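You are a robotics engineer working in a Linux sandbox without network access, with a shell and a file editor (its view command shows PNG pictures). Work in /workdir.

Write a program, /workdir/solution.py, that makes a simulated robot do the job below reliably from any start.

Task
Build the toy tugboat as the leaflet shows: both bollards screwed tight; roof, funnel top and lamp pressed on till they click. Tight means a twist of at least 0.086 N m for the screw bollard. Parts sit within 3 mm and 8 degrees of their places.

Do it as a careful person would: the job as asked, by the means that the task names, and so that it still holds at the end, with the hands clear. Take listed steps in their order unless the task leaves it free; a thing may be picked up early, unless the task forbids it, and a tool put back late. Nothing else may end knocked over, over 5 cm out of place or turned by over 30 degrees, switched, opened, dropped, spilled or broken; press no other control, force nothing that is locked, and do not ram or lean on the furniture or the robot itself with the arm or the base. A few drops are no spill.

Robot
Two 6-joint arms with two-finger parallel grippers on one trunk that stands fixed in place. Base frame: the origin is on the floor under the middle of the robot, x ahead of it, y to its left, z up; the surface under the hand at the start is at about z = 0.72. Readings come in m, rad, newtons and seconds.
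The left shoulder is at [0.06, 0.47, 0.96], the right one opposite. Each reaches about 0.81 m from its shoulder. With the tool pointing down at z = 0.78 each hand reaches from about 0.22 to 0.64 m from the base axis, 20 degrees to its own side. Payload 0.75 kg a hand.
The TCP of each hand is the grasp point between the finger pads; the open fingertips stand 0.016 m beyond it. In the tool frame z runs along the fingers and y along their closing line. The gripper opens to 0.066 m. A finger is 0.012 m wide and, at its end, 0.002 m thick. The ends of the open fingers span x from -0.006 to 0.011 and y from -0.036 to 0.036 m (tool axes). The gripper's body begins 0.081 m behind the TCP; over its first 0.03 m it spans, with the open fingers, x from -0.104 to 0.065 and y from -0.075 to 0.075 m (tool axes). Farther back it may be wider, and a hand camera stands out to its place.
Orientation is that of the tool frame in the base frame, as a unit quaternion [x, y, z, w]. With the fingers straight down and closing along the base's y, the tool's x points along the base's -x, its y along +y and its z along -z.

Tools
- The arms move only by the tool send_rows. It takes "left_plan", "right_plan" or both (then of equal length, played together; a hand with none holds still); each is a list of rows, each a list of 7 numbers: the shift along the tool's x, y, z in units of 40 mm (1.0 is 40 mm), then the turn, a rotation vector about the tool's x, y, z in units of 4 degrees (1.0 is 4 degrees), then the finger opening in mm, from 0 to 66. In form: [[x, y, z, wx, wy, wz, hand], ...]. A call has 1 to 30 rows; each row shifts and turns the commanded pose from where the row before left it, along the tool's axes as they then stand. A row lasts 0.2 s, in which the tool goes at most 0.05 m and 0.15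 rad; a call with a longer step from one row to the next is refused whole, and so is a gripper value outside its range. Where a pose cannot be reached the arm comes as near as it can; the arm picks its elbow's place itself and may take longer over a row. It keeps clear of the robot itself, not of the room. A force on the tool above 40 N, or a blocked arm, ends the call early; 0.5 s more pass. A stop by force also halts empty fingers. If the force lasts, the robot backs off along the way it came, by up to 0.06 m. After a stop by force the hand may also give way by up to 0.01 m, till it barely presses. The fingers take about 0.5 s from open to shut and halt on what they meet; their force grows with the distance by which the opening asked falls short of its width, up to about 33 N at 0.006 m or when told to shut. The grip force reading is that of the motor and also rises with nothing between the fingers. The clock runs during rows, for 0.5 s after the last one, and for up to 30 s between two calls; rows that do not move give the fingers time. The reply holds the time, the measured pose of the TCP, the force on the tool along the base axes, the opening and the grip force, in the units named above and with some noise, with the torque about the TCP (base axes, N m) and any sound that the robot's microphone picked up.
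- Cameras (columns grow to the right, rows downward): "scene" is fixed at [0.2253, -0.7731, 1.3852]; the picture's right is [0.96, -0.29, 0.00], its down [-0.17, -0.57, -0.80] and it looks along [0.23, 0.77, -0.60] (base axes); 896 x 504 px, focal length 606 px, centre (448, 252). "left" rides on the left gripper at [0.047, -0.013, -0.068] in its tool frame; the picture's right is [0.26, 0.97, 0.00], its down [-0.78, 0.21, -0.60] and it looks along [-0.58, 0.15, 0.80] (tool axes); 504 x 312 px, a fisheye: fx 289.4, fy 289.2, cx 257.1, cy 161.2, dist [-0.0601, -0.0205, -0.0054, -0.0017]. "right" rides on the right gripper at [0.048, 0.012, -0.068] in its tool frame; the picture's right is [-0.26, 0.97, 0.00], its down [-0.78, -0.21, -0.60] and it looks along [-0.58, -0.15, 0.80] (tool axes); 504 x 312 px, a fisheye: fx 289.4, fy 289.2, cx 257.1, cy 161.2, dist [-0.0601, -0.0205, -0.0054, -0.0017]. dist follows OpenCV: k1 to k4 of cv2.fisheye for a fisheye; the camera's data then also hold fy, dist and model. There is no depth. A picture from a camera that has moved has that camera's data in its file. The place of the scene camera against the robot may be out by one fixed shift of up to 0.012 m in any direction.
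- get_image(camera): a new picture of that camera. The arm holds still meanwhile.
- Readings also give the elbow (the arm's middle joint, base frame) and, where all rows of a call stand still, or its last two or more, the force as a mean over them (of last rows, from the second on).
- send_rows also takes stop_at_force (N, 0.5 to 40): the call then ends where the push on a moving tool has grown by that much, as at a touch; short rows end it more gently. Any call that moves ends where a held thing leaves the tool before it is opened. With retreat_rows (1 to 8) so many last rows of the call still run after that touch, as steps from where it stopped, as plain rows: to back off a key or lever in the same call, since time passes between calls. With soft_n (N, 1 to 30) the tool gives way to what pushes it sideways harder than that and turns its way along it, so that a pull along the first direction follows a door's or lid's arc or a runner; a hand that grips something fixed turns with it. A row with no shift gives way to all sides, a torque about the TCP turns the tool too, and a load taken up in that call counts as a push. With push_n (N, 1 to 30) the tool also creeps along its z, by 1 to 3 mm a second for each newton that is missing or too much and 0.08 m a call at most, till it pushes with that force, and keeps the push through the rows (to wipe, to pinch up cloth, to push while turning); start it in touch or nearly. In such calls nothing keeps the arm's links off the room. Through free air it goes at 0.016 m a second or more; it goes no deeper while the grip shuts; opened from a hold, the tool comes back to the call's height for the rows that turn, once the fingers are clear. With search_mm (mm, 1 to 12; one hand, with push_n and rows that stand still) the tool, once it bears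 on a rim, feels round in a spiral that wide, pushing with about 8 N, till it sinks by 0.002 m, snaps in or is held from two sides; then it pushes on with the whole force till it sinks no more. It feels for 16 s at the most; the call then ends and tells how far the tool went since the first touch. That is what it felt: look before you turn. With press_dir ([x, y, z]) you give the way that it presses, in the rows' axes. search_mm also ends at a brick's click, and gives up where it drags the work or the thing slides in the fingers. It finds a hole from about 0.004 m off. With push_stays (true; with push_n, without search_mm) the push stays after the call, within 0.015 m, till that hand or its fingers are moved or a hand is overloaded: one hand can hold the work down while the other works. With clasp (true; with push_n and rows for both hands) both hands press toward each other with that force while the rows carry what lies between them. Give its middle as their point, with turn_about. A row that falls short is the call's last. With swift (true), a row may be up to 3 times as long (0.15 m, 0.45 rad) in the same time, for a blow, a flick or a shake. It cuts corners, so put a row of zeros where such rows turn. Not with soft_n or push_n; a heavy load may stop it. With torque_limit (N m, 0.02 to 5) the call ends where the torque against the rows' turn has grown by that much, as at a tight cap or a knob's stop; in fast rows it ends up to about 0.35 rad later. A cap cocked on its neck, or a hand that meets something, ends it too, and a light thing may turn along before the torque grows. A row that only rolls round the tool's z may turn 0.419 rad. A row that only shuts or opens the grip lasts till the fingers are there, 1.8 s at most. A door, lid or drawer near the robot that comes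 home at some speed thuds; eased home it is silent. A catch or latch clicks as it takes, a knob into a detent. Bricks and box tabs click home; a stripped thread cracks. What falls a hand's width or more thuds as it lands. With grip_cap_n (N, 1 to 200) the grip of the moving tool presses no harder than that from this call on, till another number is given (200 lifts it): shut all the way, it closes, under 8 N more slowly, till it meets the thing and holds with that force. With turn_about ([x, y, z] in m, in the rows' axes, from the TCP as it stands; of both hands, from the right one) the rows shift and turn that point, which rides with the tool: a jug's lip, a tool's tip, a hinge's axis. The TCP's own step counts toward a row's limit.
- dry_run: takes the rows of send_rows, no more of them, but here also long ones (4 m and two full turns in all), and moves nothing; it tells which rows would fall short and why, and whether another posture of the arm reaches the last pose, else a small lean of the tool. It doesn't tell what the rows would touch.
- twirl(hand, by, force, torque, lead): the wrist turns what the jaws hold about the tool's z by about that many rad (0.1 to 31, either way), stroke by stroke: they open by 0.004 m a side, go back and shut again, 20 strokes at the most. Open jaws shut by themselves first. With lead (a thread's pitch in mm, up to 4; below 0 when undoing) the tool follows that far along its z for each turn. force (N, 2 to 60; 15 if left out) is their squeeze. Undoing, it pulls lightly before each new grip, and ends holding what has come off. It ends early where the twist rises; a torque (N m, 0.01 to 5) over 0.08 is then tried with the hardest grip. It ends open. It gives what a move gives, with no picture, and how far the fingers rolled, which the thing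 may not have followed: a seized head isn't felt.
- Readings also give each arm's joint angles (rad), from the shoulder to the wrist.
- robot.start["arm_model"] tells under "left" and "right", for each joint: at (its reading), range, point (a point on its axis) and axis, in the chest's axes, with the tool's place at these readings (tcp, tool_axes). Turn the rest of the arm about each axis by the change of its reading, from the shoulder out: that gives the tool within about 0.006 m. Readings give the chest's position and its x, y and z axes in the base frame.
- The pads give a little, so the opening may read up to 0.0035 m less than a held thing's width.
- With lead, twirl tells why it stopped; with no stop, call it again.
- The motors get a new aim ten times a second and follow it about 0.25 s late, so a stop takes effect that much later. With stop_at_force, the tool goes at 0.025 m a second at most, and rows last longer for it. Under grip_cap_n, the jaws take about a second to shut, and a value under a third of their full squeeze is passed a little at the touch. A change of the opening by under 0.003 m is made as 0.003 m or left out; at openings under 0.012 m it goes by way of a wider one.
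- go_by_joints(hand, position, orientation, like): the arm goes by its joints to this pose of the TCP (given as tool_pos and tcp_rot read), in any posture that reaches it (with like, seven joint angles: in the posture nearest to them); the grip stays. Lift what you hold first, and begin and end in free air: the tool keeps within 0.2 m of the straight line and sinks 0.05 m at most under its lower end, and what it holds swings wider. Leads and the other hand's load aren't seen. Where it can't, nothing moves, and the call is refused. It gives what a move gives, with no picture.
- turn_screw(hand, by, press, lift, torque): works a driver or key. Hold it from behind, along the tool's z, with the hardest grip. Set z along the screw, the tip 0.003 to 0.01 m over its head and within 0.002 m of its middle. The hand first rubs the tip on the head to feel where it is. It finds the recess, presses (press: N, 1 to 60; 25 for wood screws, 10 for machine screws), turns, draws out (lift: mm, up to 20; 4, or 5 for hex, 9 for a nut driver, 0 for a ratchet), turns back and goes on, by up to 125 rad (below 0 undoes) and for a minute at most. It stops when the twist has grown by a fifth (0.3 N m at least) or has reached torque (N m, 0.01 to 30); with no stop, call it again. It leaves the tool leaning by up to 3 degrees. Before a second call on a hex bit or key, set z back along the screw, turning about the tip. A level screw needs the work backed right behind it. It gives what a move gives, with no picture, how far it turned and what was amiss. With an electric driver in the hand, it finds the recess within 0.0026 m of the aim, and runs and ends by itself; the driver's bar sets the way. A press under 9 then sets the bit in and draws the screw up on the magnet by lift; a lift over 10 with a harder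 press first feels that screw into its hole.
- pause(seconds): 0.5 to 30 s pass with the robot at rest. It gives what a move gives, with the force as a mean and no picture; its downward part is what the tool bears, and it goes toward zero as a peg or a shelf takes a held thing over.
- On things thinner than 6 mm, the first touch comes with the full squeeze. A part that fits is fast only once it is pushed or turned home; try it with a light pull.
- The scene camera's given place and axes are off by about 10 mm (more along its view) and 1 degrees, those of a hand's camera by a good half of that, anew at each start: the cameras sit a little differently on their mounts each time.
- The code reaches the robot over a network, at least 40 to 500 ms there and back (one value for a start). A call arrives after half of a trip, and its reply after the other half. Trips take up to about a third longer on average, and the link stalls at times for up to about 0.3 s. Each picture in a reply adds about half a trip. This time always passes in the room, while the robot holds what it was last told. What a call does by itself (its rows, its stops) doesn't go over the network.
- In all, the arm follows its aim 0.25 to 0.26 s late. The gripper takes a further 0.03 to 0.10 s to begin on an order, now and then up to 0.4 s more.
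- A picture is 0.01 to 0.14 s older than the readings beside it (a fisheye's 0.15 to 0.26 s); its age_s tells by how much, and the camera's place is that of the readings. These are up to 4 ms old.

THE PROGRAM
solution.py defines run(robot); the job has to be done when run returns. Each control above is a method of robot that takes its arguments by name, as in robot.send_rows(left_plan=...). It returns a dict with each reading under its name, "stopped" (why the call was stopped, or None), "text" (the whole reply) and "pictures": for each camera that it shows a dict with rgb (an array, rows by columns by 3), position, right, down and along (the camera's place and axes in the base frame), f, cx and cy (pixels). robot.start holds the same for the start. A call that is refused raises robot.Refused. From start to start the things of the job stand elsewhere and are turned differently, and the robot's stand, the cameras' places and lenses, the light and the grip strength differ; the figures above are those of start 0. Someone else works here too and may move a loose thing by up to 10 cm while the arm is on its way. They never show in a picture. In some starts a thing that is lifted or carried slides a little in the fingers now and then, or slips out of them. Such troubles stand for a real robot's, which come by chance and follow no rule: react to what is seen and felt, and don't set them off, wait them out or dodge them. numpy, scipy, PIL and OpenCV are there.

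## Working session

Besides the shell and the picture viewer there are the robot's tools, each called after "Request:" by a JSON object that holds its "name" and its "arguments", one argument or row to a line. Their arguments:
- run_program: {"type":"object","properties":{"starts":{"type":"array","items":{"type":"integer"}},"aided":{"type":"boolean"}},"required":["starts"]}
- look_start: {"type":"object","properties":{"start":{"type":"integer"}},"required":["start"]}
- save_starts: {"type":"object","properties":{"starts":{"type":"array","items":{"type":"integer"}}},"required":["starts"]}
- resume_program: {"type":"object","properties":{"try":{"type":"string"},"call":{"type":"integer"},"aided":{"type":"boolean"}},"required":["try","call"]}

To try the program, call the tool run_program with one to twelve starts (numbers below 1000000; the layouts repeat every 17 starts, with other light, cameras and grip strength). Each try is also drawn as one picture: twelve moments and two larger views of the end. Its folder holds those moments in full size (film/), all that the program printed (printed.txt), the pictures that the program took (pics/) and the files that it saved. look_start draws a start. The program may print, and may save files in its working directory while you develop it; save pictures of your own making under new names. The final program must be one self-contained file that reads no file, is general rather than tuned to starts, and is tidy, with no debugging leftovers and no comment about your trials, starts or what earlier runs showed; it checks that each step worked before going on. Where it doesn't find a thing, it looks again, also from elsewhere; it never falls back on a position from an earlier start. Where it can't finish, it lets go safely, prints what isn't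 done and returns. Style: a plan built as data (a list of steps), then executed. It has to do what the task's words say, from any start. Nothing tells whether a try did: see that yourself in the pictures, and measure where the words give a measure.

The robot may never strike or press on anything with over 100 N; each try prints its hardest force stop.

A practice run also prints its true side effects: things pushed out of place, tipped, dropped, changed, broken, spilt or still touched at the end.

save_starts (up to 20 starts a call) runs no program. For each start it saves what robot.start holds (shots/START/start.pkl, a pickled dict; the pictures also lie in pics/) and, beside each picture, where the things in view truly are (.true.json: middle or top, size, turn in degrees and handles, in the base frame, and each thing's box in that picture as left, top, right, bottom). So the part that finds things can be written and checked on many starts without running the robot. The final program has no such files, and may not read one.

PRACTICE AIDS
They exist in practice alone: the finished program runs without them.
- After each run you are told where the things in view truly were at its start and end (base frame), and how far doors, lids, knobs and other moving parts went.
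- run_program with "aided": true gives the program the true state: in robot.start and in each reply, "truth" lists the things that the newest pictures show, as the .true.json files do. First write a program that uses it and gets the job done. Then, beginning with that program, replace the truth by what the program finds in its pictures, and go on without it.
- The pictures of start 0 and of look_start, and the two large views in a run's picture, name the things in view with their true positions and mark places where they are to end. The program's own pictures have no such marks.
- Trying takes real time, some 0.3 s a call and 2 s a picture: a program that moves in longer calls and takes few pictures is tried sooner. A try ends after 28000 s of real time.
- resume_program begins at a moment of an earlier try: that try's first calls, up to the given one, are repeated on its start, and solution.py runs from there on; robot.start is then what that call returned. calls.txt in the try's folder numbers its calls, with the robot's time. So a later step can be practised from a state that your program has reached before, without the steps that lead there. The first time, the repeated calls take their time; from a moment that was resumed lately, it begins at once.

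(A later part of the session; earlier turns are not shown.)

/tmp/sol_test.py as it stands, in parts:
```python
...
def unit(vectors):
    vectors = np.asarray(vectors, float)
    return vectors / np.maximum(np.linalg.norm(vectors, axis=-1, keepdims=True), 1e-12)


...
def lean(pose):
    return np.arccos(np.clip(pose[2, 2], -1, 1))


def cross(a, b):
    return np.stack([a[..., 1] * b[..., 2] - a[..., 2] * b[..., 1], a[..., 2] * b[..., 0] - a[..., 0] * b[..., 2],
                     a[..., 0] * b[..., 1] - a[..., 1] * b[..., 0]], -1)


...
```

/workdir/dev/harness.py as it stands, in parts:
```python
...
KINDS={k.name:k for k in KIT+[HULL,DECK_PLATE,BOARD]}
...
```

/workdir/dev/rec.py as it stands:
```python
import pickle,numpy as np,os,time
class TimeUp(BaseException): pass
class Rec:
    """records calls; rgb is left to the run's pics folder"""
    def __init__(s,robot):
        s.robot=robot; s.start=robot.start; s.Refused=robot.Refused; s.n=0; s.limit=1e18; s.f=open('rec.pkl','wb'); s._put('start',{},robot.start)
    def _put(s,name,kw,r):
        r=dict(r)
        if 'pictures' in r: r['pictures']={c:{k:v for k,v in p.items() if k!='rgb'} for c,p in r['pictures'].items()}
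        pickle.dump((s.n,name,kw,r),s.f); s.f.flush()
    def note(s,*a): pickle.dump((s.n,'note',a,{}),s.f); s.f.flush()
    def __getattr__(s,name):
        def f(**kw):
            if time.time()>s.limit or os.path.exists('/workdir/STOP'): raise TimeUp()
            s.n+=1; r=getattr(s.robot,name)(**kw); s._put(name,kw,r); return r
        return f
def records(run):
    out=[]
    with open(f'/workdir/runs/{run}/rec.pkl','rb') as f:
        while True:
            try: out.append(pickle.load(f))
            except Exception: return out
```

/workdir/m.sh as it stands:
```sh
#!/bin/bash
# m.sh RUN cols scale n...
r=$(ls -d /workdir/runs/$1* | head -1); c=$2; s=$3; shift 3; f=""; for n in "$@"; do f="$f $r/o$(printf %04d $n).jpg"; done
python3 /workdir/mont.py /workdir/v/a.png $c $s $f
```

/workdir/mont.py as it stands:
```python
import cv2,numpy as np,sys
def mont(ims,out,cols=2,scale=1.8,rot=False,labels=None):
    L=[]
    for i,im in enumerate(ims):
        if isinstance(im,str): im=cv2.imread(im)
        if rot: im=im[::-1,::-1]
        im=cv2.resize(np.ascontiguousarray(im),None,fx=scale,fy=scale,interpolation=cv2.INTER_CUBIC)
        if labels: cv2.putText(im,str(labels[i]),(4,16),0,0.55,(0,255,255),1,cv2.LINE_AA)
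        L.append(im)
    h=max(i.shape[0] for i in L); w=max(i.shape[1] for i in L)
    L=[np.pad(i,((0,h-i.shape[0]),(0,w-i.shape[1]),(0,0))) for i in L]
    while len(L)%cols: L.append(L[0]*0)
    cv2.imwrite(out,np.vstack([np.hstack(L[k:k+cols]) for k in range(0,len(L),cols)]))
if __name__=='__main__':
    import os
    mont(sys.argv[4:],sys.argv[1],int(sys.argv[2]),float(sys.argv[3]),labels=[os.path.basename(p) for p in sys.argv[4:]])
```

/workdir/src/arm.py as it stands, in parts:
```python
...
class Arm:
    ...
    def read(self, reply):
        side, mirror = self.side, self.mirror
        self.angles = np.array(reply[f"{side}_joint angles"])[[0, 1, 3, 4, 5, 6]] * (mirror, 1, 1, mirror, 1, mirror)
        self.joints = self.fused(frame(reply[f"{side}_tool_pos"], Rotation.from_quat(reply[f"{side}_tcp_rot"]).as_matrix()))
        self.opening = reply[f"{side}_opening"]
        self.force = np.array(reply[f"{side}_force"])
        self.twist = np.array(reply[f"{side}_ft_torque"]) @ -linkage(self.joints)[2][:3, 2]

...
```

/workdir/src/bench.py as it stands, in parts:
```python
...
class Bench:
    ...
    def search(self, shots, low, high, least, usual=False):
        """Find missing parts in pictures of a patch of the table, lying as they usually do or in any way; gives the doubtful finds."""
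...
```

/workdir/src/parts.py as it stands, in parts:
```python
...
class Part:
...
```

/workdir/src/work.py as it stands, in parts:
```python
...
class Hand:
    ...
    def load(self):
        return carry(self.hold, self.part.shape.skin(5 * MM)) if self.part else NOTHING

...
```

```bash
cd /workdir/dev && timeout 550 python3 t47.py 026 027 028 029 031 033 2>&1 | cut -c1-150
```

```text
026_start0 picks 0
026_start1 picks 0
026_start2 picks 0
026_start3 picks 0
026_start4 picks 0
026_start7 picks 0
026_start8 picks 0
026_start9 picks 0
027_start1 picks 9
027_start12 66 pick no 1 ballast weight left    up 100 across 154 -> off 31 z 0 tilt 0
027_start12 717 pick no 13 life ring left         up 108 across 140 -> off 66 z 0 tilt 0
027_start12 picks 13
027_start13 93 pick no 2 ballast weight left    up 73 across 8 -> off 4 z 0 tilt 0
027_start13 picks 10
027_start15 picks 9
027_start16 picks 9
027_start5 picks 11
027_start6 picks 8
027_start7 picks 8
028_start12 picks 5
028_start13 picks 3
028_start15 picks 6
028_start16 picks 3
028_start6 306 pick no 3 bollard left           up 31 across 5 -> off 258 z 0 tilt 0
028_start6 picks 5
028_start7 picks 4
029_start0 picks 24
029_start12 137 pick no 1 ballast weight left    up 96 across 154 -> off 32 z 0 tilt 0
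029_start12 282 pick no 6 bollard left           up 82 across 4 -> off 2 z 0 tilt 0
029_start12 780 pick no 15 cabin right            up 118 across 11 -> off 31 z -22 tilt 116
029_start12 picks 16
029_start13 picks 22
029_start14 153 pick no 4 ballast weight right   up 28 across 13 -> off 17 z 0 tilt 0
029_start14 picks 30
029_start15 130 pick no 1 ballast weight left    up 77 across 165 -> off 112 z -8 tilt 0
029_start15 picks 21
029_start16 picks 20
029_start6 picks 22
029_start7 112 pick no 2 ballast weight left    up 30 across 1 -> off 8 z 0 tilt 0
029_start7 picks 24
031_start1 picks 5
031_start10 picks 10
031_start11 picks 11
031_start2 88 pick no 1 ballast weight left    up 30 across 0 -> off 6 z 0 tilt 0
031_start2 picks 6
031_start3 picks 5
031_start4 picks 5
031_start5 121 pick no 1 ballast weight left    up 33 across 232 -> off 11 z 18 tilt 11
031_start5 picks 12
031_start8 242 pick no 6 bollard right          up 28 across 5 -> off 273 z 0 tilt 0
031_start8 picks 25
031_start9 picks 5
033_start35 picks 23
033_start36 picks 24
033_start37 picks 11
033_start38 picks 21
033_start39 picks 22
033_start40 picks 22
033_start43 picks 20
033_start46 1051 pick no 15 cabin right            up 74 across 111 -> off 75 z 0 tilt 35
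033_start46 picks 16
033_start49 picks 25
033_start50 343 pick no 5 bollard left           up 68 across 184 -> off 102 z 50 tilt 0
033_start50 picks 23
```

```bash
cd /workdir && awk '$1>=880 && $1<=1010' runs/033_start35/log.txt | grep -v "in hand" | cut -c1-170 | head -130
```

```text
 880     steer 3.22 0.00 [0.5 1.3 6.9] 1.38 owed 3.51 F [3.7 4.3 1.6]
 880   put False 6.88 1.38
 883   look 0.79 trim [0.2 0.8 -0.8 -0.2 -0.1 0.0] host [-0.0 -0.0 -0.0 0.1 0.0 -0.0]/boat/[-0.3 -0.3 0.3] o0883
 884     steer 0.00 0.00 [1.5 1.9 16.6] 2.46 owed 0.00 F [1.2 0.5 0.6]
 885     steer 0.00 0.00 [-0.1 -0.4 12.1] 0.38 owed 0.00 F [2.0 2.8 0.6]
 886     steer 5.00 0.00 [-1.0 -1.0 9.8] 1.38 owed 2.69 F [-3.8 -4.0 -0.9]
 887     steer 2.31 0.00 [1.3 0.7 7.2] 1.49 owed 0.00 F [1.1 1.1 1.0]
 888     steer 5.00 0.00 [1.9 1.7 7.0] 2.53 owed 4.80 F [3.3 3.1 4.7]
 888   put False 7.00 2.53
 891   look 0.83 trim [0.5 0.8 -0.7 -0.2 -0.0 0.0] host [-0.1 -0.1 0.0 0.1 0.0 -0.0]/boat/[-0.7 -0.3 0.3] o0891
 892     steer 0.00 0.00 [-0.9 -0.4 15.1] 0.97 owed 0.00 F [5.5 4.8 1.6]
 893     steer 3.62 0.00 [-0.9 0.3 11.3] 0.94 owed 0.00 F [5.1 4.4 0.3]
 894     steer 5.00 0.00 [0.8 0.0 8.4] 0.81 owed 2.11 F [2.0 3.7 -0.6]
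 895     steer 2.89 0.00 [-0.0 0.8 6.9] 0.80 owed 3.49 F [4.4 4.2 0.4]
 895   put False 6.92 0.80
 898   look 0.85 trim [0.3 0.8 -0.8 -0.2 -0.1 0.0] host [0.0 -0.0 -0.0 0.0 0.0 -0.0]/boat/[-0.5 -0.3 0.3] o0898
 899     steer 0.00 0.00 [-1.3 -1.5 19.8] 2.00 owed 0.00 F [-0.5 -1.6 -1.1]
 900     steer 0.00 0.00 [-0.9 0.5 22.4] 1.02 owed 0.00 F [-0.3 0.2 -0.6]
 901     steer 10.00 0.00 [0.6 1.3 10.6] 1.46 owed 0.00 F [1.1 0.2 0.5]
 902     steer 0.00 0.00 [-0.4 -0.3 7.0] 0.52 owed 0.00 F [0.5 0.0 1.9]
 903     steer 5.00 0.00 [1.4 0.5 5.8] 1.46 owed 3.81 F [-1.2 -1.3 0.3]
 903   put False 5.83 1.46
 906   look 0.85 trim [0.5 0.8 -0.7 -0.2 -0.1 0.0] host [0.0 -0.1 -0.0 0.1 0.0 -0.0]/boat/[-0.6 -0.3 0.3] o0906
 907     steer 0.00 0.00 [-0.1 -0.4 19.9] 0.42 owed 0.00 F [1.7 2.3 0.1]
 908     steer 8.39 0.00 [-0.2 -1.2 11.1] 1.23 owed 0.00 F [4.3 3.8 0.4]
 909     steer 0.00 0.00 [-2.2 -2.1 7.9] 3.01 owed 0.00 F [-0.3 -1.1 -1.4]
 910     steer 5.00 0.00 [1.0 1.5 7.2] 1.82 owed 4.30 F [2.4 2.7 0.2]
 910   put False 7.19 1.82
 913   look 0.83 trim [0.4 0.9 -0.7 -0.2 -0.1 0.0] host [0.0 0.1 0.0 -0.0 0.1 -0.0]/boat/[-0.4 -0.3 0.3] o0913
 914     steer 0.00 0.00 [0.6 -0.7 19.1] 0.91 owed 0.00 F [-0.7 -1.1 -1.7]
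 915     steer 7.60 0.00 [2.2 0.1 9.8] 2.25 owed 0.00 F [1.0 0.9 0.3]
 916     steer 0.00 0.00 [-0.7 -0.8 8.4] 1.08 owed 0.00 F [-3.1 -2.0 -0.5]
 917     steer 5.00 0.00 [1.4 1.1 6.7] 1.73 owed 3.30 F [-3.7 -3.3 2.5]
 917   put False 6.68 1.73
 920   look 0.78 trim [0.2 0.8 -0.7 -0.2 -0.1 0.0] host [0.1 0.1 0.0 0.1 -0.1 -0.0]/boat/[-0.4 -0.5 0.3] o0920
 921     steer 0.00 0.00 [-0.5 0.1 14.5] 0.55 owed 0.00 F [2.6 1.6 -0.2]
 922     steer 3.01 0.00 [-0.3 0.5 14.9] 0.59 owed 3.01 F [3.0 2.3 0.4]
 923     steer 1.50 0.00 [-1.1 -1.2 11.1] 1.65 owed 0.00 F [0.3 0.5 -0.7]
 924     steer 0.00 0.00 [0.6 0.3 11.6] 0.70 owed 0.00 F [2.2 2.3 -1.5]
 925     steer 5.00 0.00 [0.4 0.4 10.7] 0.57 owed 4.09 F [0.4 0.9 -0.4]
 925   put False 10.72 0.57
 928   look 0.80 trim [0.3 0.8 -0.8 -0.2 -0.1 0.0] host [0.1 0.0 -0.0 0.1 -0.1 -0.0]/boat/[-0.4 -0.4 0.3] o0928
 929     steer 0.00 0.00 [1.4 0.8 12.8] 1.58 owed 0.00 F [1.5 1.1 1.3]
 930     steer 0.00 0.00 [-0.6 -0.7 9.3] 0.94 owed 0.00 F [2.7 3.1 0.6]
 931     steer 5.00 0.00 [-0.4 -0.0 8.6] 0.45 owed 4.30 F [0.0 -0.3 0.1]
 931   put False 8.57 0.45
 934   look 0.80 trim [0.4 0.8 -0.8 -0.2 -0.1 0.0] host [-0.0 0.1 0.1 -0.1 -0.0 -0.0]/boat/[-0.4 -0.3 0.3] o0934
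 935     steer 0.00 0.00 [-0.8 -1.5 15.3] 1.73 owed 0.00 F [5.6 4.8 0.6]
 936     steer 0.00 0.00 [-1.6 -2.6 14.6] 3.06 owed 0.00 F [-1.3 -0.5 -1.7]
 937     steer 0.00 0.00 [0.3 0.3 16.3] 0.46 owed 0.00 F [3.0 2.7 0.3]
 938     steer 4.85 0.00 [-0.4 -1.1 11.0] 1.11 owed 0.00 F [0.0 0.1 -1.6]
 939     steer 0.00 0.00 [-0.8 0.9 14.0] 1.20 owed 0.00 F [0.9 1.2 0.0]
 940     steer 5.00 0.00 [0.5 0.9 8.9] 1.02 owed 0.00 F [2.1 1.7 -0.4]
 941     steer 5.00 0.00 [-0.1 -0.4 7.8] 0.40 owed 3.92 F [-0.7 -0.5 -0.3]
 941   put False 7.77 0.40
 944   look 0.81 trim [0.2 0.8 -0.9 -0.2 -0.1 0.0] host [0.1 -0.1 0.0 0.0 -0.1 -0.0]/boat/[-0.4 -0.4 0.3] o0944
 945     steer 0.00 0.00 [1.4 1.7 13.1] 2.18 owed 0.00 F [1.5 2.1 1.0]
 946     steer 0.00 0.00 [-0.0 -0.7 13.2] 0.66 owed 0.00 F [-2.1 -1.6 0.7]
 947     steer 1.75 0.00 [1.0 0.8 13.8] 1.26 owed 1.75 F [-3.1 -3.1 -0.9]
 948     steer 1.50 0.00 [-1.2 -0.8 9.9] 1.38 owed 0.00 F [-2.4 -1.9 -0.4]
 949     steer 0.00 0.00 [0.8 0.6 10.8] 1.04 owed 0.00 F [-0.2 -0.7 0.5]
 950     steer 5.00 0.00 [0.1 0.3 6.8] 0.31 owed 0.99 F [-3.9 -3.7 -0.9]
 951     steer 4.01 0.00 [4.2 2.1 7.1] 4.71 owed 5.00 F [2.2 3.0 7.5]
 951   put False 7.14 4.71
 954   look 0.78 trim [0.5 0.8 -0.8 -0.2 -0.0 0.0] host [0.0 -0.1 0.0 -0.0 -0.1 -0.0]/boat/[-0.6 -0.2 0.3] o0954
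 955     steer 0.00 0.00 [-0.8 -2.5 16.6] 2.60 owed 0.00 F [3.3 4.0 1.0]
 956     steer 0.00 0.00 [-0.4 -1.2 16.4] 1.31 owed 0.00 F [5.7 4.5 -0.1]
 957     steer 0.00 0.00 [-1.8 -1.0 18.8] 2.04 owed 0.00 F [1.5 -0.4 -0.7]
 958     steer 7.27 0.00 [0.9 0.9 12.3] 1.31 owed 0.79 F [2.1 2.0 -0.3]
 959     steer 1.50 0.00 [-0.9 -0.1 8.3] 0.87 owed 0.00 F [4.6 4.8 0.1]
 960     steer 5.00 0.00 [0.3 -0.7 7.0] 0.71 owed 3.72 F [0.4 0.2 -0.6]
 960   put False 7.00 0.71
 960 !! setback lamp the lamp did not go in
 962   low route 13 [237.9 231.9 192.9 150.6 104.2 59.3 44.9]
 965   look 0.61 trim [-0.3 0.1 -0.1 0.1 -0.1 -0.1] host None/boat/[-0.4 -0.3 0.3] o0965
 967   look 0.94 trim [-0.3 0.2 0.0 0.1 -0.1 -0.1] host None/boat/[-0.1 -0.2 0.3] o0967
 968     steer 5.00 0.00 [-0.4 -0.2 0.6] 0.44 owed 0.24 F [-2.0 -3.4 1.6]
 969     steer 3.35 0.00 [2.0 1.2 -1.4] 2.32 owed 1.60 F [-2.2 -2.7 2.0]
 970     steer 1.50 0.00 [0.1 0.9 -1.8] 0.92 owed 2.72 F [-0.5 0.2 2.9]
 972   opened 30.60 30.70 [-1.3 -0.5 -2.1]
 974   look 0.81 trim [-0.3 0.2 -0.2 0.0 -0.2 -0.1] part 1.03/121 [-0.0 -2.0 0.0 0.0 -0.0 -0.0] None/boat/[-0.2 -0.1 0.3] o0974
 974 STEP lamp
 974 lamp left tilt 30.00 toll 1.80 
 979   look 0.95 trim [-0.2 0.2 -0.2 -0.0 -0.2 -0.1] part 1.01/109 [0.1 -0.2 0.0 -0.0 0.0 0.0] None/boat/[-0.1 -0.0 0.1] o0979
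 981     steer 10.00 0.00 [0.3 -1.3 7.2] 1.31 owed 0.00 F [-0.3 0.7 1.5]
 982     steer 6.18 0.00 [-0.3 -0.8 0.8] 0.89 owed 0.00 F [-0.7 0.5 0.5]
 983   gripped 13.70 14.40 1.29 1.49
 984   look 0.88 trim [-0.1 0.3 -0.3 -0.0 -0.2 -0.1] host None/boat/[0.0 0.6 0.1] o0984
 985   low route 14 [63.8 117.7 152.7 186.3 217.9 237.1 239.6]
 988   look 0.77 trim [-0.4 -0.6 -0.1 0.1 0.1 0.0] host [-0.3 0.3 -0.0 -0.0 -0.2 -0.0]/boat/[0.3 0.1 -0.0] o0988
 990   look 0.76 trim [-0.3 -0.7 -0.0 0.1 0.1 0.0] host [-0.1 0.1 -0.0 -0.0 -0.1 0.0]/boat/[0.5 -0.0 -0.0] o0990
 991     steer 0.00 0.00 [-0.9 0.6 10.4] 1.07 owed 0.00 F [1.7 -1.8 0.7]
 992     steer 0.00 0.00 [-0.6 -0.2 9.2] 0.63 owed 0.00 F [2.1 -2.0 0.2]
 993     steer 5.00 0.00 [-1.2 0.7 7.6] 1.42 owed 3.43 F [-1.9 2.5 -1.3]
 993   put False 7.59 1.42
 996   look 0.79 trim [-0.5 -0.8 -0.1 0.1 0.1 0.1] host [-0.0 0.1 0.0 0.0 -0.0 0.0]/boat/[0.8 0.0 0.0] o0996
 997     steer 6.01 0.00 [0.8 -0.5 11.2] 0.93 owed 0.00 F [0.3 0.5 0.6]
 998     steer 5.00 0.00 [0.8 0.5 7.5] 0.94 owed 1.26 F [-5.2 3.8 -0.1]
 999     steer 3.74 0.00 [1.8 -0.2 7.3] 1.82 owed 4.80 F [-1.9 1.9 2.9]
 999   put False 7.25 1.82
1002   look 0.97 trim [-0.3 -0.9 0.2 0.0 0.1 0.0] host [0.1 -0.0 0.0 -0.0 -0.1 0.0]/boat/[0.8 -0.1 0.0] o1002
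1003     steer 0.00 0.00 [-0.1 -0.3 10.2] 0.28 owed 0.00 F [3.0 -3.8 -0.1]
1004     steer 5.00 0.00 [-0.7 -0.7 6.7] 0.99 owed 1.55 F [5.3 -3.9 0.5]
1005     steer 3.45 0.00 [-0.6 -0.3 6.7] 0.72 owed 4.98 F [3.4 -3.3 1.3]
1005   put False 6.73 0.72
1008   look 0.93 trim [-0.6 -1.0 0.2 0.0 0.0 0.0] host [-0.0 0.1 0.0 0.0 -0.0 0.0]/boat/[0.7 0.0 0.0] o1008
1009     steer 0.00 0.00 [-0.7 -0.9 19.4] 1.11 owed 0.00 F [0.4 0.0 -1.8]
1010     steer 7.94 0.00 [0.2 0.6 9.6] 0.60 owed 0.00 F [-3.1 3.3 -0.3]
```

```bash
cd /workdir && for r in runs/029* runs/03[0-3]*; do echo -n "$r: "; awk '/STEP lamp/{f=1} /STEP paddle/{f=0} f && /put |lamp (left|right)|!!/{ if ($2=="put") printf "%s(%.1f) ", substr($3,1,1),$4; else if ($2=="lamp") printf "[%s %s] ",$3,$5; else printf "!! " }' $r/log.txt; echo; done; sed -n 1,200p runs/033_start35/log.txt | head -0; awk '$1>=1010 && $1<=1080' runs/033_start35/log.txt | grep -v "in hand" | cut -c1-170 | head -70
```

```text
runs/029_start0: [right 20.00] T(3.1) 
runs/029_start12: 
runs/029_start13: [right -30.00] [right -35.00] T(1.5) 
runs/029_start14: [right 30.00] T(1.4) 
runs/029_start15: [right -40.00] F(-51.3) F(-51.6) F(-12.4) !! !! [right -40.00] T(0.4) 
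runs/029_start16: [right -35.00] F(-16.1) !! !! !! !! 
runs/029_start6: [right -35.00] T(2.1) 
runs/029_start7: [right -35.00] T(2.0) 
runs/030_start12: 
runs/031_start1: 
runs/031_start10: 
runs/031_start11: 
runs/031_start2: 
runs/031_start3: 
runs/031_start4: 
runs/031_start5: 
runs/031_start8: [right -0.00] [right -35.00] F(8.4) T(-0.8) 
runs/031_start9: 
runs/032_start10: 
runs/032_start11: 
runs/032_start4: 
runs/033_start35: [right 25.00] F(6.9) F(7.0) F(6.9) F(5.8) F(7.2) F(6.7) F(10.7) F(8.6) F(7.8) F(7.1) F(7.0) !! [left 30.00] F(7.6) F(7.2) F(6.7) T(-1.5) 
runs/033_start36: [right -30.00] F(7.3) F(6.9) F(6.5) F(6.0) F(6.8) F(6.7) F(11.5) F(6.3) F(6.7) F(6.4) F(5.9) !! [right -35.00] F(7.1) F(11.4) F(9.0) T(-1.9) 
runs/033_start37: 
runs/033_start38: [right -20.00] T(0.2) 
runs/033_start39: [right -35.00] F(7.6) F(12.1) F(7.2) T(-1.1) 
runs/033_start40: [right -35.00] F(7.5) F(6.3) F(7.7) F(8.0) F(8.0) F(8.0) T(-0.3) 
runs/033_start43: [right 30.00] F(6.8) F(11.2) F(6.9) F(6.6) T(-1.3) 
runs/033_start46: 
runs/033_start49: [right -40.00] F(8.4) F(8.8) F(8.1) F(9.1) T(-0.2) 
runs/033_start50: [right -35.00] T(-0.6) 
1010     steer 7.94 0.00 [0.2 0.6 9.6] 0.60 owed 0.00 F [-3.1 3.3 -0.3]
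1011     steer 5.00 0.00 [0.8 -1.8 5.8] 2.01 owed 1.26 F [-1.6 1.2 0.2]
1012     steer 3.74 0.00 [-0.6 -0.0 3.8] 0.57 owed 3.02 F [-1.6 2.0 -0.2]
1013   press 8 0.21 1.85 [2.3 -2.4 7.2] {}
1014   press 13 0.15 1.14 [3.6 -3.9 13.3] {}
1015   press 18 -0.10 2.70 [2.3 -3.3 15.4] {}
1016   press 24 -1.48 5.68 [0.4 0.2 19.0] {'heard': 'snap'}
1016   put True -1.48 5.68
1018   opened 30.60 30.70 [-1.1 1.3 -1.5]
1020   sits? [122.1 96.0 116.9] 1.29 -1.17 1.67 None/boat/[0.9 -0.2 0.0] o1020
1020 time lamp 1981 real 3323 cpu 90
1020 == saved lamp
1020 STEP paddle wheel
1020 paddle wheel left tilt 5.00 toll 0.29 
1024   look 1.00 trim [0.2 0.4 -0.2 0.0 0.0 0.0] part 1.21/649 [0.3 -0.3 -0.0 0.0 0.0 -0.1] None/boat/[0.9 -0.2 0.0] o1024
1026     steer 10.00 0.00 [-1.2 0.1 4.6] 1.25 owed 0.00 F [0.2 -0.1 0.8]
1027     steer 3.64 0.00 [-0.9 0.4 0.6] 1.01 owed 0.00 F [-0.5 0.7 0.7]
1028   gripped 43.90 45.20 0.65 0.51
1029   look 1.00 trim [0.3 0.7 -0.5 -0.0 0.0 -0.0] host None/boat/[0.9 -0.2 0.0] o1029
1030   low route 13 [81.6 81.6 81.6 107.0 114.0 112.9 112.9]
1033   look 0.85 trim [-0.3 -0.6 -0.4 0.1 0.1 -0.0] host [-0.0 -0.0 -0.0 -0.0 -0.0 0.0]/boat/[0.6 -0.3 0.4] o1033
1035   look 0.88 trim [-0.3 -0.6 -0.3 0.1 0.1 -0.1] host [-0.0 0.0 -0.0 0.0 0.0 -0.0]/boat/[0.5 -0.1 0.4] o1035
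1036     steer 5.46 0.00 [-1.1 -0.4 29.3] 1.23 owed 0.00 F [0.7 0.1 0.7]
1037     steer 0.00 0.00 [-1.0 0.5 27.6] 1.11 owed 0.00 F [1.1 0.1 -0.1]
1038     steer 5.00 0.00 [-0.2 -0.5 23.4] 0.66 owed 0.81 F [0.7 0.0 1.7]
1039     steer 4.19 0.00 [-1.4 1.0 17.4] 1.76 owed 0.00 F [-2.1 0.7 0.7]
1040     steer 5.00 0.00 [-0.0 -0.4 12.6] 0.53 owed 0.21 F [-1.4 1.4 -0.4]
1041     steer 4.79 0.00 [-0.9 0.1 7.6] 0.93 owed 0.00 F [-1.5 1.2 0.3]
1042     steer 5.00 0.00 [-0.7 0.2 1.9] 0.78 owed 0.00 F [-2.5 2.3 0.0]
1043     steer 4.90 0.00 [1.0 -0.5 0.3] 1.18 owed 3.28 F [-2.1 1.4 4.3]
1043   put True 0.28 0.85
1045   opened 60.80 60.90 [-1.6 0.9 -1.6]
1047   sits? [122.1 122.4 122.6] 0.42 0.37 0.39 None/boat/[0.5 -0.1 0.5] o1047
1047 time paddle wheel 2025 real 3394 cpu 92
1047 == saved paddle wheel
1063 inspect o1063 o1063 o1063 o1063
1063    aft ballast weight 0.00 0 [0.0 0.0 0.0]
1063    fore ballast weight 0.00 0 [0.0 0.0 0.0]
1063    deck 1.23 1265 [0.6 0.6 0.2]
1063    aft bollard 1.17 235 [0.4 -0.1 0.7]
1063    fore bollard 1.19 203 [0.6 0.2 0.9]
1063    port barrel 1.04 243 [1.4 0.5 2.3]
1063    starboard barrel 1.12 316 [0.8 1.3 0.9]
1063    port life ring 0.78 179 [0.4 -0.4 0.4]
1063    starboard life ring 0.82 260 [0.8 0.1 0.5]
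1063    cabin 1.15 1252 [0.6 0.4 0.9]
1063    lower red funnel ring 1.23 194 [0.6 0.5 1.9]
1063    white funnel ring 1.15 202 [0.5 0.5 1.5]
1063    upper red funnel ring 1.40 126 [0.1 0.5 0.6]
1063    funnel top 1.23 619 [0.3 -0.2 1.0]
1063    wheelhouse 1.06 576 [1.0 0.2 1.1]
1063    roof 1.15 757 [0.8 0.2 2.3]
1063    mast 1.20 48 [0.9 0.6 0.7]
1063    pennant 1.27 269 [0.4 0.3 0.8]
1063    lamp 1.22 165 [0.7 0.2 0.8]
1063    paddle wheel 1.16 782 [1.5 0.9 0.4]
1063 time inspection 2056 real 3420 cpu 95
1063 == saved inspection
1068 time winding up 2068 real 3428 cpu 95
1068 == saved winding upawk: fatal: cannot open file `runs/030_start12/log.txt' for reading: No such file or directory
```

```bash
cd /workdir && ./m.sh 033_start35 3 1.3 883 891 898 906 990 996
```

```text
(no output)
```

View /workdir/v/a.png

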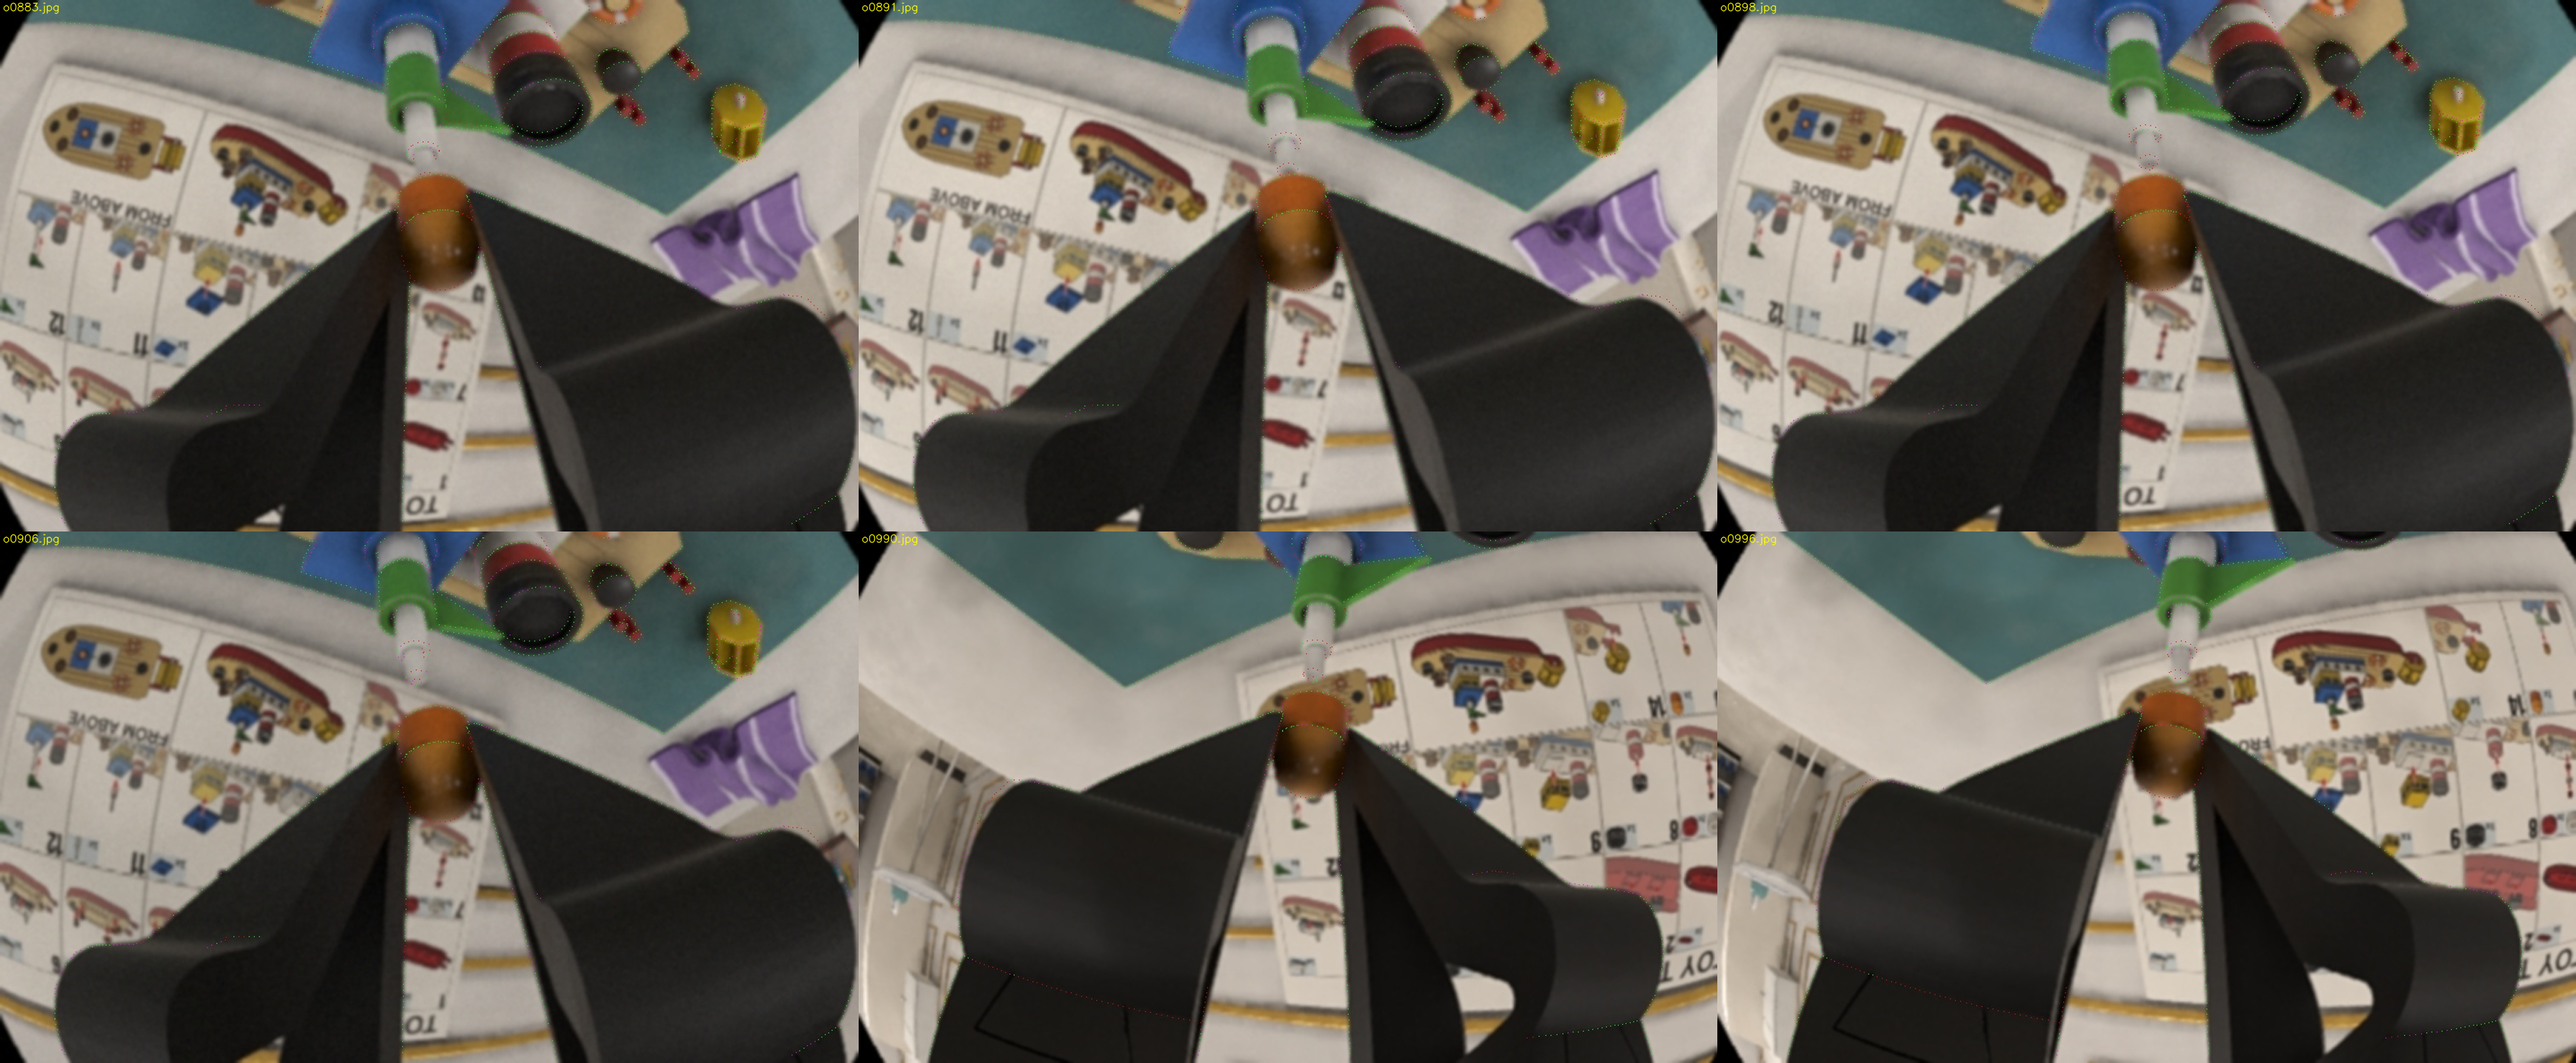

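```bash
cd /workdir/dev && cat > t58.py <<'E'
"""lamp against mast: belief and truth"""
from harness import *
from rec import records
import glob,re
for d in sorted(glob.glob('/workdir/runs/033*')):
    run=os.path.basename(d); L=open(d+'/log.txt').read().split('\n'); R={n:r for n,name,kw,r in records(run)}
    on=False; first=True
    for l in L:
        if 'STEP lamp' in l: on=True; print(run)
        if 'STEP paddle' in l: on=False
        if on and ' put ' in l: print('       ',l.strip())
        m=re.search(r'look .* host \[.* o(\d+)',l)
        if on and m:
            n=int(m[1]); o=pickle.load(open(f'{d}/o{n:04d}.pkl','rb')); P={k:Part(KINDS[k],p) for k,p in o['parts']}
            T={t['name']:t for t in R[n].get('truth',[])}
            tl,tm=[next((t for k,t in T.items() if s in k),None) for s in('lamp','mast')]
            if not(tl and tm): print(n,'no truth',list(T)); continue
            if first and 'start35' in run: print(tl,tm); first=False
            cam=o['camera']; ahead=unit(cam[:3,2]*(1,1,0)); ax=np.array([ahead,cross(UP,ahead),UP])
            bel=P['lamp'].middle-P['mast'].middle; tr=np.array(tl['centre'])-tm['centre']
            print(n,'true-belief (along, across, up)',(ax@(tr-bel)*1000).round(1),'lamp tilt',round(np.degrees(lean(P['lamp'].pose)),1),tl['tilt'],'mast tilt',round(np.degrees(lean(P['mast'].pose)),1),tm['tilt'])
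E
python3 t58.py 2>&1 | cut -c1-400
```

```text
033_start35
872 no truth ['ballast weight', 'toy tug deck', 'toy tug cabin', 'wheelhouse', 'red funnel ring', 'white funnel ring', 'toy mast', 'pennant', 'life ring', 'toy barrel', 'paddle wheel', 'screw bollard']
874 no truth ['ballast weight', 'toy tug deck', 'toy tug cabin', 'wheelhouse', 'red funnel ring', 'white funnel ring', 'toy mast', 'pennant', 'life ring', 'toy barrel', 'paddle wheel', 'screw bollard']
        880   put False 6.88 1.38
883 no truth ['ballast weight', 'toy tug deck', 'toy tug cabin', 'wheelhouse', 'red funnel ring', 'white funnel ring', 'toy mast', 'pennant', 'life ring', 'toy barrel', 'paddle wheel', 'screw bollard']
        888   put False 7.00 2.53
891 no truth ['ballast weight', 'toy tug deck', 'toy tug cabin', 'wheelhouse', 'red funnel ring', 'white funnel ring', 'toy mast', 'pennant', 'life ring', 'toy barrel', 'paddle wheel', 'screw bollard']
        895   put False 6.92 0.80
898 no truth ['ballast weight', 'toy tug deck', 'toy tug cabin', 'wheelhouse', 'red funnel ring', 'white funnel ring', 'toy mast', 'pennant', 'life ring', 'toy barrel', 'paddle wheel', 'screw bollard']
        903   put False 5.83 1.46
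906 no truth ['ballast weight', 'toy tug deck', 'toy tug cabin', 'wheelhouse', 'red funnel ring', 'white funnel ring', 'toy mast', 'pennant', 'life ring', 'toy barrel', 'paddle wheel', 'screw bollard']
        910   put False 7.19 1.82
913 no truth ['ballast weight', 'toy tug deck', 'toy tug cabin', 'wheelhouse', 'red funnel ring', 'white funnel ring', 'toy mast', 'pennant', 'life ring', 'toy barrel', 'paddle wheel', 'screw bollard']
        917   put False 6.68 1.73
920 no truth ['ballast weight', 'toy tug deck', 'toy tug cabin', 'wheelhouse', 'red funnel ring', 'white funnel ring', 'toy mast', 'pennant', 'life ring', 'toy barrel', 'paddle wheel', 'screw bollard']
        925   put False 10.72 0.57
928 no truth ['ballast weight', 'toy tug deck', 'toy tug cabin', 'wheelhouse', 'red funnel ring', 'white funnel ring', 'toy mast', 'pennant', 'life ring', 'toy barrel', 'paddle wheel', 'screw bollard']
        931   put False 8.57 0.45
934 no truth ['ballast weight', 'toy tug deck', 'toy tug cabin', 'wheelhouse', 'red funnel ring', 'white funnel ring', 'toy mast', 'pennant', 'life ring', 'toy barrel', 'paddle wheel', 'screw bollard']
        941   put False 7.77 0.40
944 no truth ['ballast weight', 'toy tug deck', 'toy tug cabin', 'wheelhouse', 'red funnel ring', 'white funnel ring', 'toy mast', 'pennant', 'life ring', 'toy barrel', 'paddle wheel', 'screw bollard']
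        951   put False 7.14 4.71
954 no truth ['ballast weight', 'toy tug deck', 'toy tug cabin', 'wheelhouse', 'red funnel ring', 'white funnel ring', 'toy mast', 'pennant', 'life ring', 'toy barrel', 'paddle wheel', 'screw bollard']
        960   put False 7.00 0.71
033_start35
988 no truth ['ballast weight', 'toy tug deck', 'toy tug cabin', 'wheelhouse', 'red funnel ring', 'white funnel ring', 'toy mast', 'pennant', 'life ring', 'toy barrel', 'paddle wheel', 'screw bollard']
990 no truth ['ballast weight', 'toy tug deck', 'toy tug cabin', 'wheelhouse', 'red funnel ring', 'white funnel ring', 'toy mast', 'pennant', 'life ring', 'toy barrel', 'paddle wheel', 'screw bollard']
        993   put False 7.59 1.42
996 no truth ['ballast weight', 'toy tug deck', 'toy tug cabin', 'wheelhouse', 'red funnel ring', 'white funnel ring', 'toy mast', 'pennant', 'life ring', 'toy barrel', 'paddle wheel', 'screw bollard']
        999   put False 7.25 1.82
1002 no truth ['ballast weight', 'toy tug deck', 'toy tug cabin', 'wheelhouse', 'red funnel ring', 'white funnel ring', 'toy mast', 'pennant', 'life ring', 'toy barrel', 'paddle wheel', 'screw bollard']
        1005   put False 6.73 0.72
1008 no truth ['ballast weight', 'toy tug deck', 'toy tug cabin', 'wheelhouse', 'red funnel ring', 'white funnel ring', 'toy mast', 'pennant', 'life ring', 'toy barrel', 'paddle wheel', 'screw bollard']
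        1016   put True -1.48 5.68
033_start36
895 no truth ['ballast weight', 'toy tug deck', 'toy tug cabin', 'wheelhouse', 'red funnel ring', 'white funnel ring', 'toy mast', 'pennant', 'life ring', 'toy barrel', 'paddle wheel', 'screw bollard']
897 no truth ['ballast weight', 'toy tug deck', 'toy tug cabin', 'wheelhouse', 'red funnel ring', 'white funnel ring', 'toy mast', 'pennant', 'life ring', 'toy barrel', 'paddle wheel', 'screw bollard']
        903   put False 7.33 1.16
906 no truth ['ballast weight', 'toy tug deck', 'toy tug cabin', 'wheelhouse', 'red funnel ring', 'white funnel ring', 'toy mast', 'pennant', 'life ring', 'toy barrel', 'paddle wheel', 'screw bollard']
        911   put False 6.87 0.80
914 no truth ['ballast weight', 'toy tug deck', 'toy tug cabin', 'wheelhouse', 'red funnel ring', 'white funnel ring', 'toy mast', 'pennant', 'life ring', 'toy barrel', 'paddle wheel', 'screw bollard']
        918   put False 6.46 1.19
921 no truth ['ballast weight', 'toy tug deck', 'toy tug cabin', 'wheelhouse', 'red funnel ring', 'white funnel ring', 'toy mast', 'pennant', 'life ring', 'toy barrel', 'paddle wheel', 'screw bollard']
        929   put False 5.95 0.65
932 no truth ['ballast weight', 'toy tug deck', 'toy tug cabin', 'wheelhouse', 'red funnel ring', 'white funnel ring', 'toy mast', 'pennant', 'life ring', 'toy barrel', 'paddle wheel', 'screw bollard']
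        936   put False 6.80 0.46
939 no truth ['ballast weight', 'toy tug deck', 'toy tug cabin', 'wheelhouse', 'red funnel ring', 'white funnel ring', 'toy mast', 'pennant', 'life ring', 'toy barrel', 'paddle wheel', 'screw bollard']
        943   put False 6.71 0.46
946 no truth ['ballast weight', 'toy tug deck', 'toy tug cabin', 'wheelhouse', 'red funnel ring', 'white funnel ring', 'toy mast', 'pennant', 'life ring', 'toy barrel', 'paddle wheel', 'screw bollard']
        951   put False 11.50 0.39
954 no truth ['ballast weight', 'toy tug deck', 'toy tug cabin', 'wheelhouse', 'red funnel ring', 'white funnel ring', 'toy mast', 'pennant', 'life ring', 'toy barrel', 'paddle wheel', 'screw bollard']
        958   put False 6.27 0.83
961 no truth ['ballast weight', 'toy tug deck', 'toy tug cabin', 'wheelhouse', 'red funnel ring', 'white funnel ring', 'toy mast', 'pennant', 'life ring', 'toy barrel', 'paddle wheel', 'screw bollard']
        970   put False 6.66 1.30
973 no truth ['ballast weight', 'toy tug deck', 'toy tug cabin', 'wheelhouse', 'red funnel ring', 'white funnel ring', 'toy mast', 'pennant', 'life ring', 'toy barrel', 'paddle wheel', 'screw bollard']
        980   put False 6.38 0.75
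983 no truth ['ballast weight', 'toy tug deck', 'toy tug cabin', 'wheelhouse', 'red funnel ring', 'white funnel ring', 'toy mast', 'pennant', 'life ring', 'toy barrel', 'paddle wheel', 'screw bollard']
        989   put False 5.92 0.86
033_start36
1018 no truth ['ballast weight', 'toy tug deck', 'toy tug cabin', 'wheelhouse', 'red funnel ring', 'white funnel ring', 'toy mast', 'pennant', 'life ring', 'toy barrel', 'paddle wheel', 'screw bollard']
1020 no truth ['ballast weight', 'toy tug deck', 'toy tug cabin', 'wheelhouse', 'red funnel ring', 'white funnel ring', 'toy mast', 'pennant', 'life ring', 'toy barrel', 'paddle wheel', 'screw bollard']
        1024   put False 7.12 1.00
1027 no truth ['ballast weight', 'toy tug deck', 'toy tug cabin', 'wheelhouse', 'red funnel ring', 'white funnel ring', 'toy mast', 'pennant', 'life ring', 'toy barrel', 'paddle wheel', 'screw bollard']
        1034   put False 11.41 0.73
1037 no truth ['ballast weight', 'toy tug deck', 'toy tug cabin', 'wheelhouse', 'red funnel ring', 'white funnel ring', 'toy mast', 'pennant', 'life ring', 'toy barrel', 'paddle wheel', 'screw bollard']
        1041   put False 8.96 0.60
1044 no truth ['ballast weight', 'toy tug deck', 'toy tug cabin', 'wheelhouse', 'red funnel ring', 'white funnel ring', 'toy mast', 'pennant', 'life ring', 'toy barrel', 'paddle wheel', 'screw bollard']
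        1056   put True -1.94 0.68
033_start38
959 no truth ['ballast weight', 'toy tug deck', 'toy tug cabin', 'wheelhouse', 'red funnel ring', 'white funnel ring', 'toy mast', 'pennant', 'life ring', 'toy barrel', 'paddle wheel', 'screw bollard']
961 no truth ['ballast weight', 'toy tug deck', 'toy tug cabin', 'wheelhouse', 'red funnel ring', 'white funnel ring', 'toy mast', 'pennant', 'life ring', 'toy barrel', 'paddle wheel', 'screw bollard']
        969   put True 0.22 0.61
033_start39
951 no truth ['ballast weight', 'toy tug deck', 'toy tug cabin', 'wheelhouse', 'red funnel ring', 'white funnel ring', 'toy mast', 'pennant', 'life ring', 'toy barrel', 'paddle wheel', 'screw bollard']
953 no truth ['ballast weight', 'toy tug deck', 'toy tug cabin', 'wheelhouse', 'red funnel ring', 'white funnel ring', 'toy mast', 'pennant', 'life ring', 'toy barrel', 'paddle wheel', 'screw bollard']
        957   put False 7.61 1.44
960 no truth ['ballast weight', 'toy tug deck', 'toy tug cabin', 'wheelhouse', 'red funnel ring', 'white funnel ring', 'toy mast', 'pennant', 'life ring', 'toy barrel', 'paddle wheel', 'screw bollard']
        965   put False 12.09 0.27
968 no truth ['ballast weight', 'toy tug deck', 'toy tug cabin', 'wheelhouse', 'red funnel ring', 'white funnel ring', 'toy mast', 'pennant', 'life ring', 'toy barrel', 'paddle wheel', 'screw bollard']
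        972   put False 7.16 0.96
975 no truth ['ballast weight', 'toy tug deck', 'toy tug cabin', 'wheelhouse', 'red funnel ring', 'white funnel ring', 'toy mast', 'pennant', 'life ring', 'toy barrel', 'paddle wheel', 'screw bollard']
        988   put True -1.09 1.84
033_start40
1170 no truth ['ballast weight', 'toy tug deck', 'toy tug cabin', 'wheelhouse', 'red funnel ring', 'white funnel ring', 'toy mast', 'pennant', 'life ring', 'toy barrel', 'paddle wheel', 'screw bollard']
1172 no truth ['ballast weight', 'toy tug deck', 'toy tug cabin', 'wheelhouse', 'red funnel ring', 'white funnel ring', 'toy mast', 'pennant', 'life ring', 'toy barrel', 'paddle wheel', 'screw bollard']
        1175   put False 7.51 1.22
1178 no truth ['ballast weight', 'toy tug deck', 'toy tug cabin', 'wheelhouse', 'red funnel ring', 'white funnel ring', 'toy mast', 'pennant', 'life ring', 'toy barrel', 'paddle wheel', 'screw bollard']
        1184   put False 6.27 0.34
1187 no truth ['ballast weight', 'toy tug deck', 'toy tug cabin', 'wheelhouse', 'red funnel ring', 'white funnel ring', 'toy mast', 'pennant', 'life ring', 'toy barrel', 'paddle wheel', 'screw bollard']
        1191   put False 7.66 0.73
1194 no truth ['ballast weight', 'toy tug deck', 'toy tug cabin', 'wheelhouse', 'red funnel ring', 'white funnel ring', 'toy mast', 'pennant', 'life ring', 'toy barrel', 'paddle wheel', 'screw bollard']
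        1201   put False 8.02 1.08
1204 no truth ['ballast weight', 'toy tug deck', 'toy tug cabin', 'wheelhouse', 'red funnel ring', 'white funnel ring', 'toy mast', 'pennant', 'life ring', 'toy barrel', 'paddle wheel', 'screw bollard']
        1213   put False 7.96 1.01
1216 no truth ['ballast weight', 'toy tug deck', 'toy tug cabin', 'wheelhouse', 'red funnel ring', 'white funnel ring', 'toy mast', 'pennant', 'life ring', 'toy barrel', 'paddle wheel', 'screw bollard']
        1221   put False 8.02 0.43
1224 no truth ['ballast weight', 'toy tug deck', 'toy tug cabin', 'wheelhouse', 'red funnel ring', 'white funnel ring', 'toy mast', 'pennant', 'life ring', 'toy barrel', 'paddle wheel', 'screw bollard']
        1236   put True -0.35 1.67
033_start43
930 no truth ['ballast weight', 'toy tug deck', 'toy tug cabin', 'wheelhouse', 'red funnel ring', 'white funnel ring', 'toy mast', 'pennant', 'life ring', 'toy barrel', 'paddle wheel', 'screw bollard']
932 no truth ['ballast weight', 'toy tug deck', 'toy tug cabin', 'wheelhouse', 'red funnel ring', 'white funnel ring', 'toy mast', 'pennant', 'life ring', 'toy barrel', 'paddle wheel', 'screw bollard']
        937   put False 6.84 0.24
940 no truth ['ballast weight', 'toy tug deck', 'toy tug cabin', 'wheelhouse', 'red funnel ring', 'white funnel ring', 'toy mast', 'pennant', 'life ring', 'toy barrel', 'paddle wheel', 'screw bollard']
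        944   put False 11.24 1.29
947 no truth ['ballast weight', 'toy tug deck', 'toy tug cabin', 'wheelhouse', 'red funnel ring', 'white funnel ring', 'toy mast', 'pennant', 'life ring', 'toy barrel', 'paddle wheel', 'screw bollard']
        951   put False 6.93 1.32
954 no truth ['ballast weight', 'toy tug deck', 'toy tug cabin', 'wheelhouse', 'red funnel ring', 'white funnel ring', 'toy mast', 'pennant', 'life ring', 'toy barrel', 'paddle wheel', 'screw bollard']
        960   put False 6.58 0.77
963 no truth ['ballast weight', 'toy tug deck', 'toy tug cabin', 'wheelhouse', 'red funnel ring', 'white funnel ring', 'toy mast', 'pennant', 'life ring', 'toy barrel', 'paddle wheel', 'screw bollard']
        973   put True -1.29 0.86
033_start49
979 no truth ['ballast weight', 'toy tug deck', 'toy tug cabin', 'wheelhouse', 'red funnel ring', 'white funnel ring', 'toy mast', 'pennant', 'life ring', 'toy barrel', 'paddle wheel', 'screw bollard']
981 no truth ['ballast weight', 'toy tug deck', 'toy tug cabin', 'wheelhouse', 'red funnel ring', 'white funnel ring', 'toy mast', 'pennant', 'life ring', 'toy barrel', 'paddle wheel', 'screw bollard']
        983   put False 8.36 1.71
986 no truth ['ballast weight', 'toy tug deck', 'toy tug cabin', 'wheelhouse', 'red funnel ring', 'white funnel ring', 'toy mast', 'pennant', 'life ring', 'toy barrel', 'paddle wheel', 'screw bollard']
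        992   put False 8.84 0.71
995 no truth ['ballast weight', 'toy tug deck', 'toy tug cabin', 'wheelhouse', 'red funnel ring', 'white funnel ring', 'toy mast', 'pennant', 'life ring', 'toy barrel', 'paddle wheel', 'screw bollard']
        998   put False 8.09 1.85
1001 no truth ['ballast weight', 'toy tug deck', 'toy tug cabin', 'wheelhouse', 'red funnel ring', 'white funnel ring', 'toy mast', 'pennant', 'life ring', 'toy barrel', 'paddle wheel', 'screw bollard']
        1007   put False 9.08 0.82
1010 no truth ['ballast weight', 'toy tug deck', 'toy tug cabin', 'wheelhouse', 'red funnel ring', 'white funnel ring', 'toy mast', 'pennant', 'life ring', 'toy barrel', 'paddle wheel', 'screw bollard']
        1022   put True -0.23 1.42
033_start50
1095 no truth ['ballast weight', 'toy tug deck', 'toy tug cabin', 'wheelhouse', 'red funnel ring', 'white funnel ring', 'toy mast', 'pennant', 'life ring', 'toy barrel', 'paddle wheel', 'screw bollard']
1097 no truth ['ballast weight', 'toy tug deck', 'toy tug cabin', 'wheelhouse', 'red funnel ring', 'white funnel ring', 'toy mast', 'pennant', 'life ring', 'toy barrel', 'paddle wheel', 'screw bollard']
        1108   put True -0.61 0.87
```

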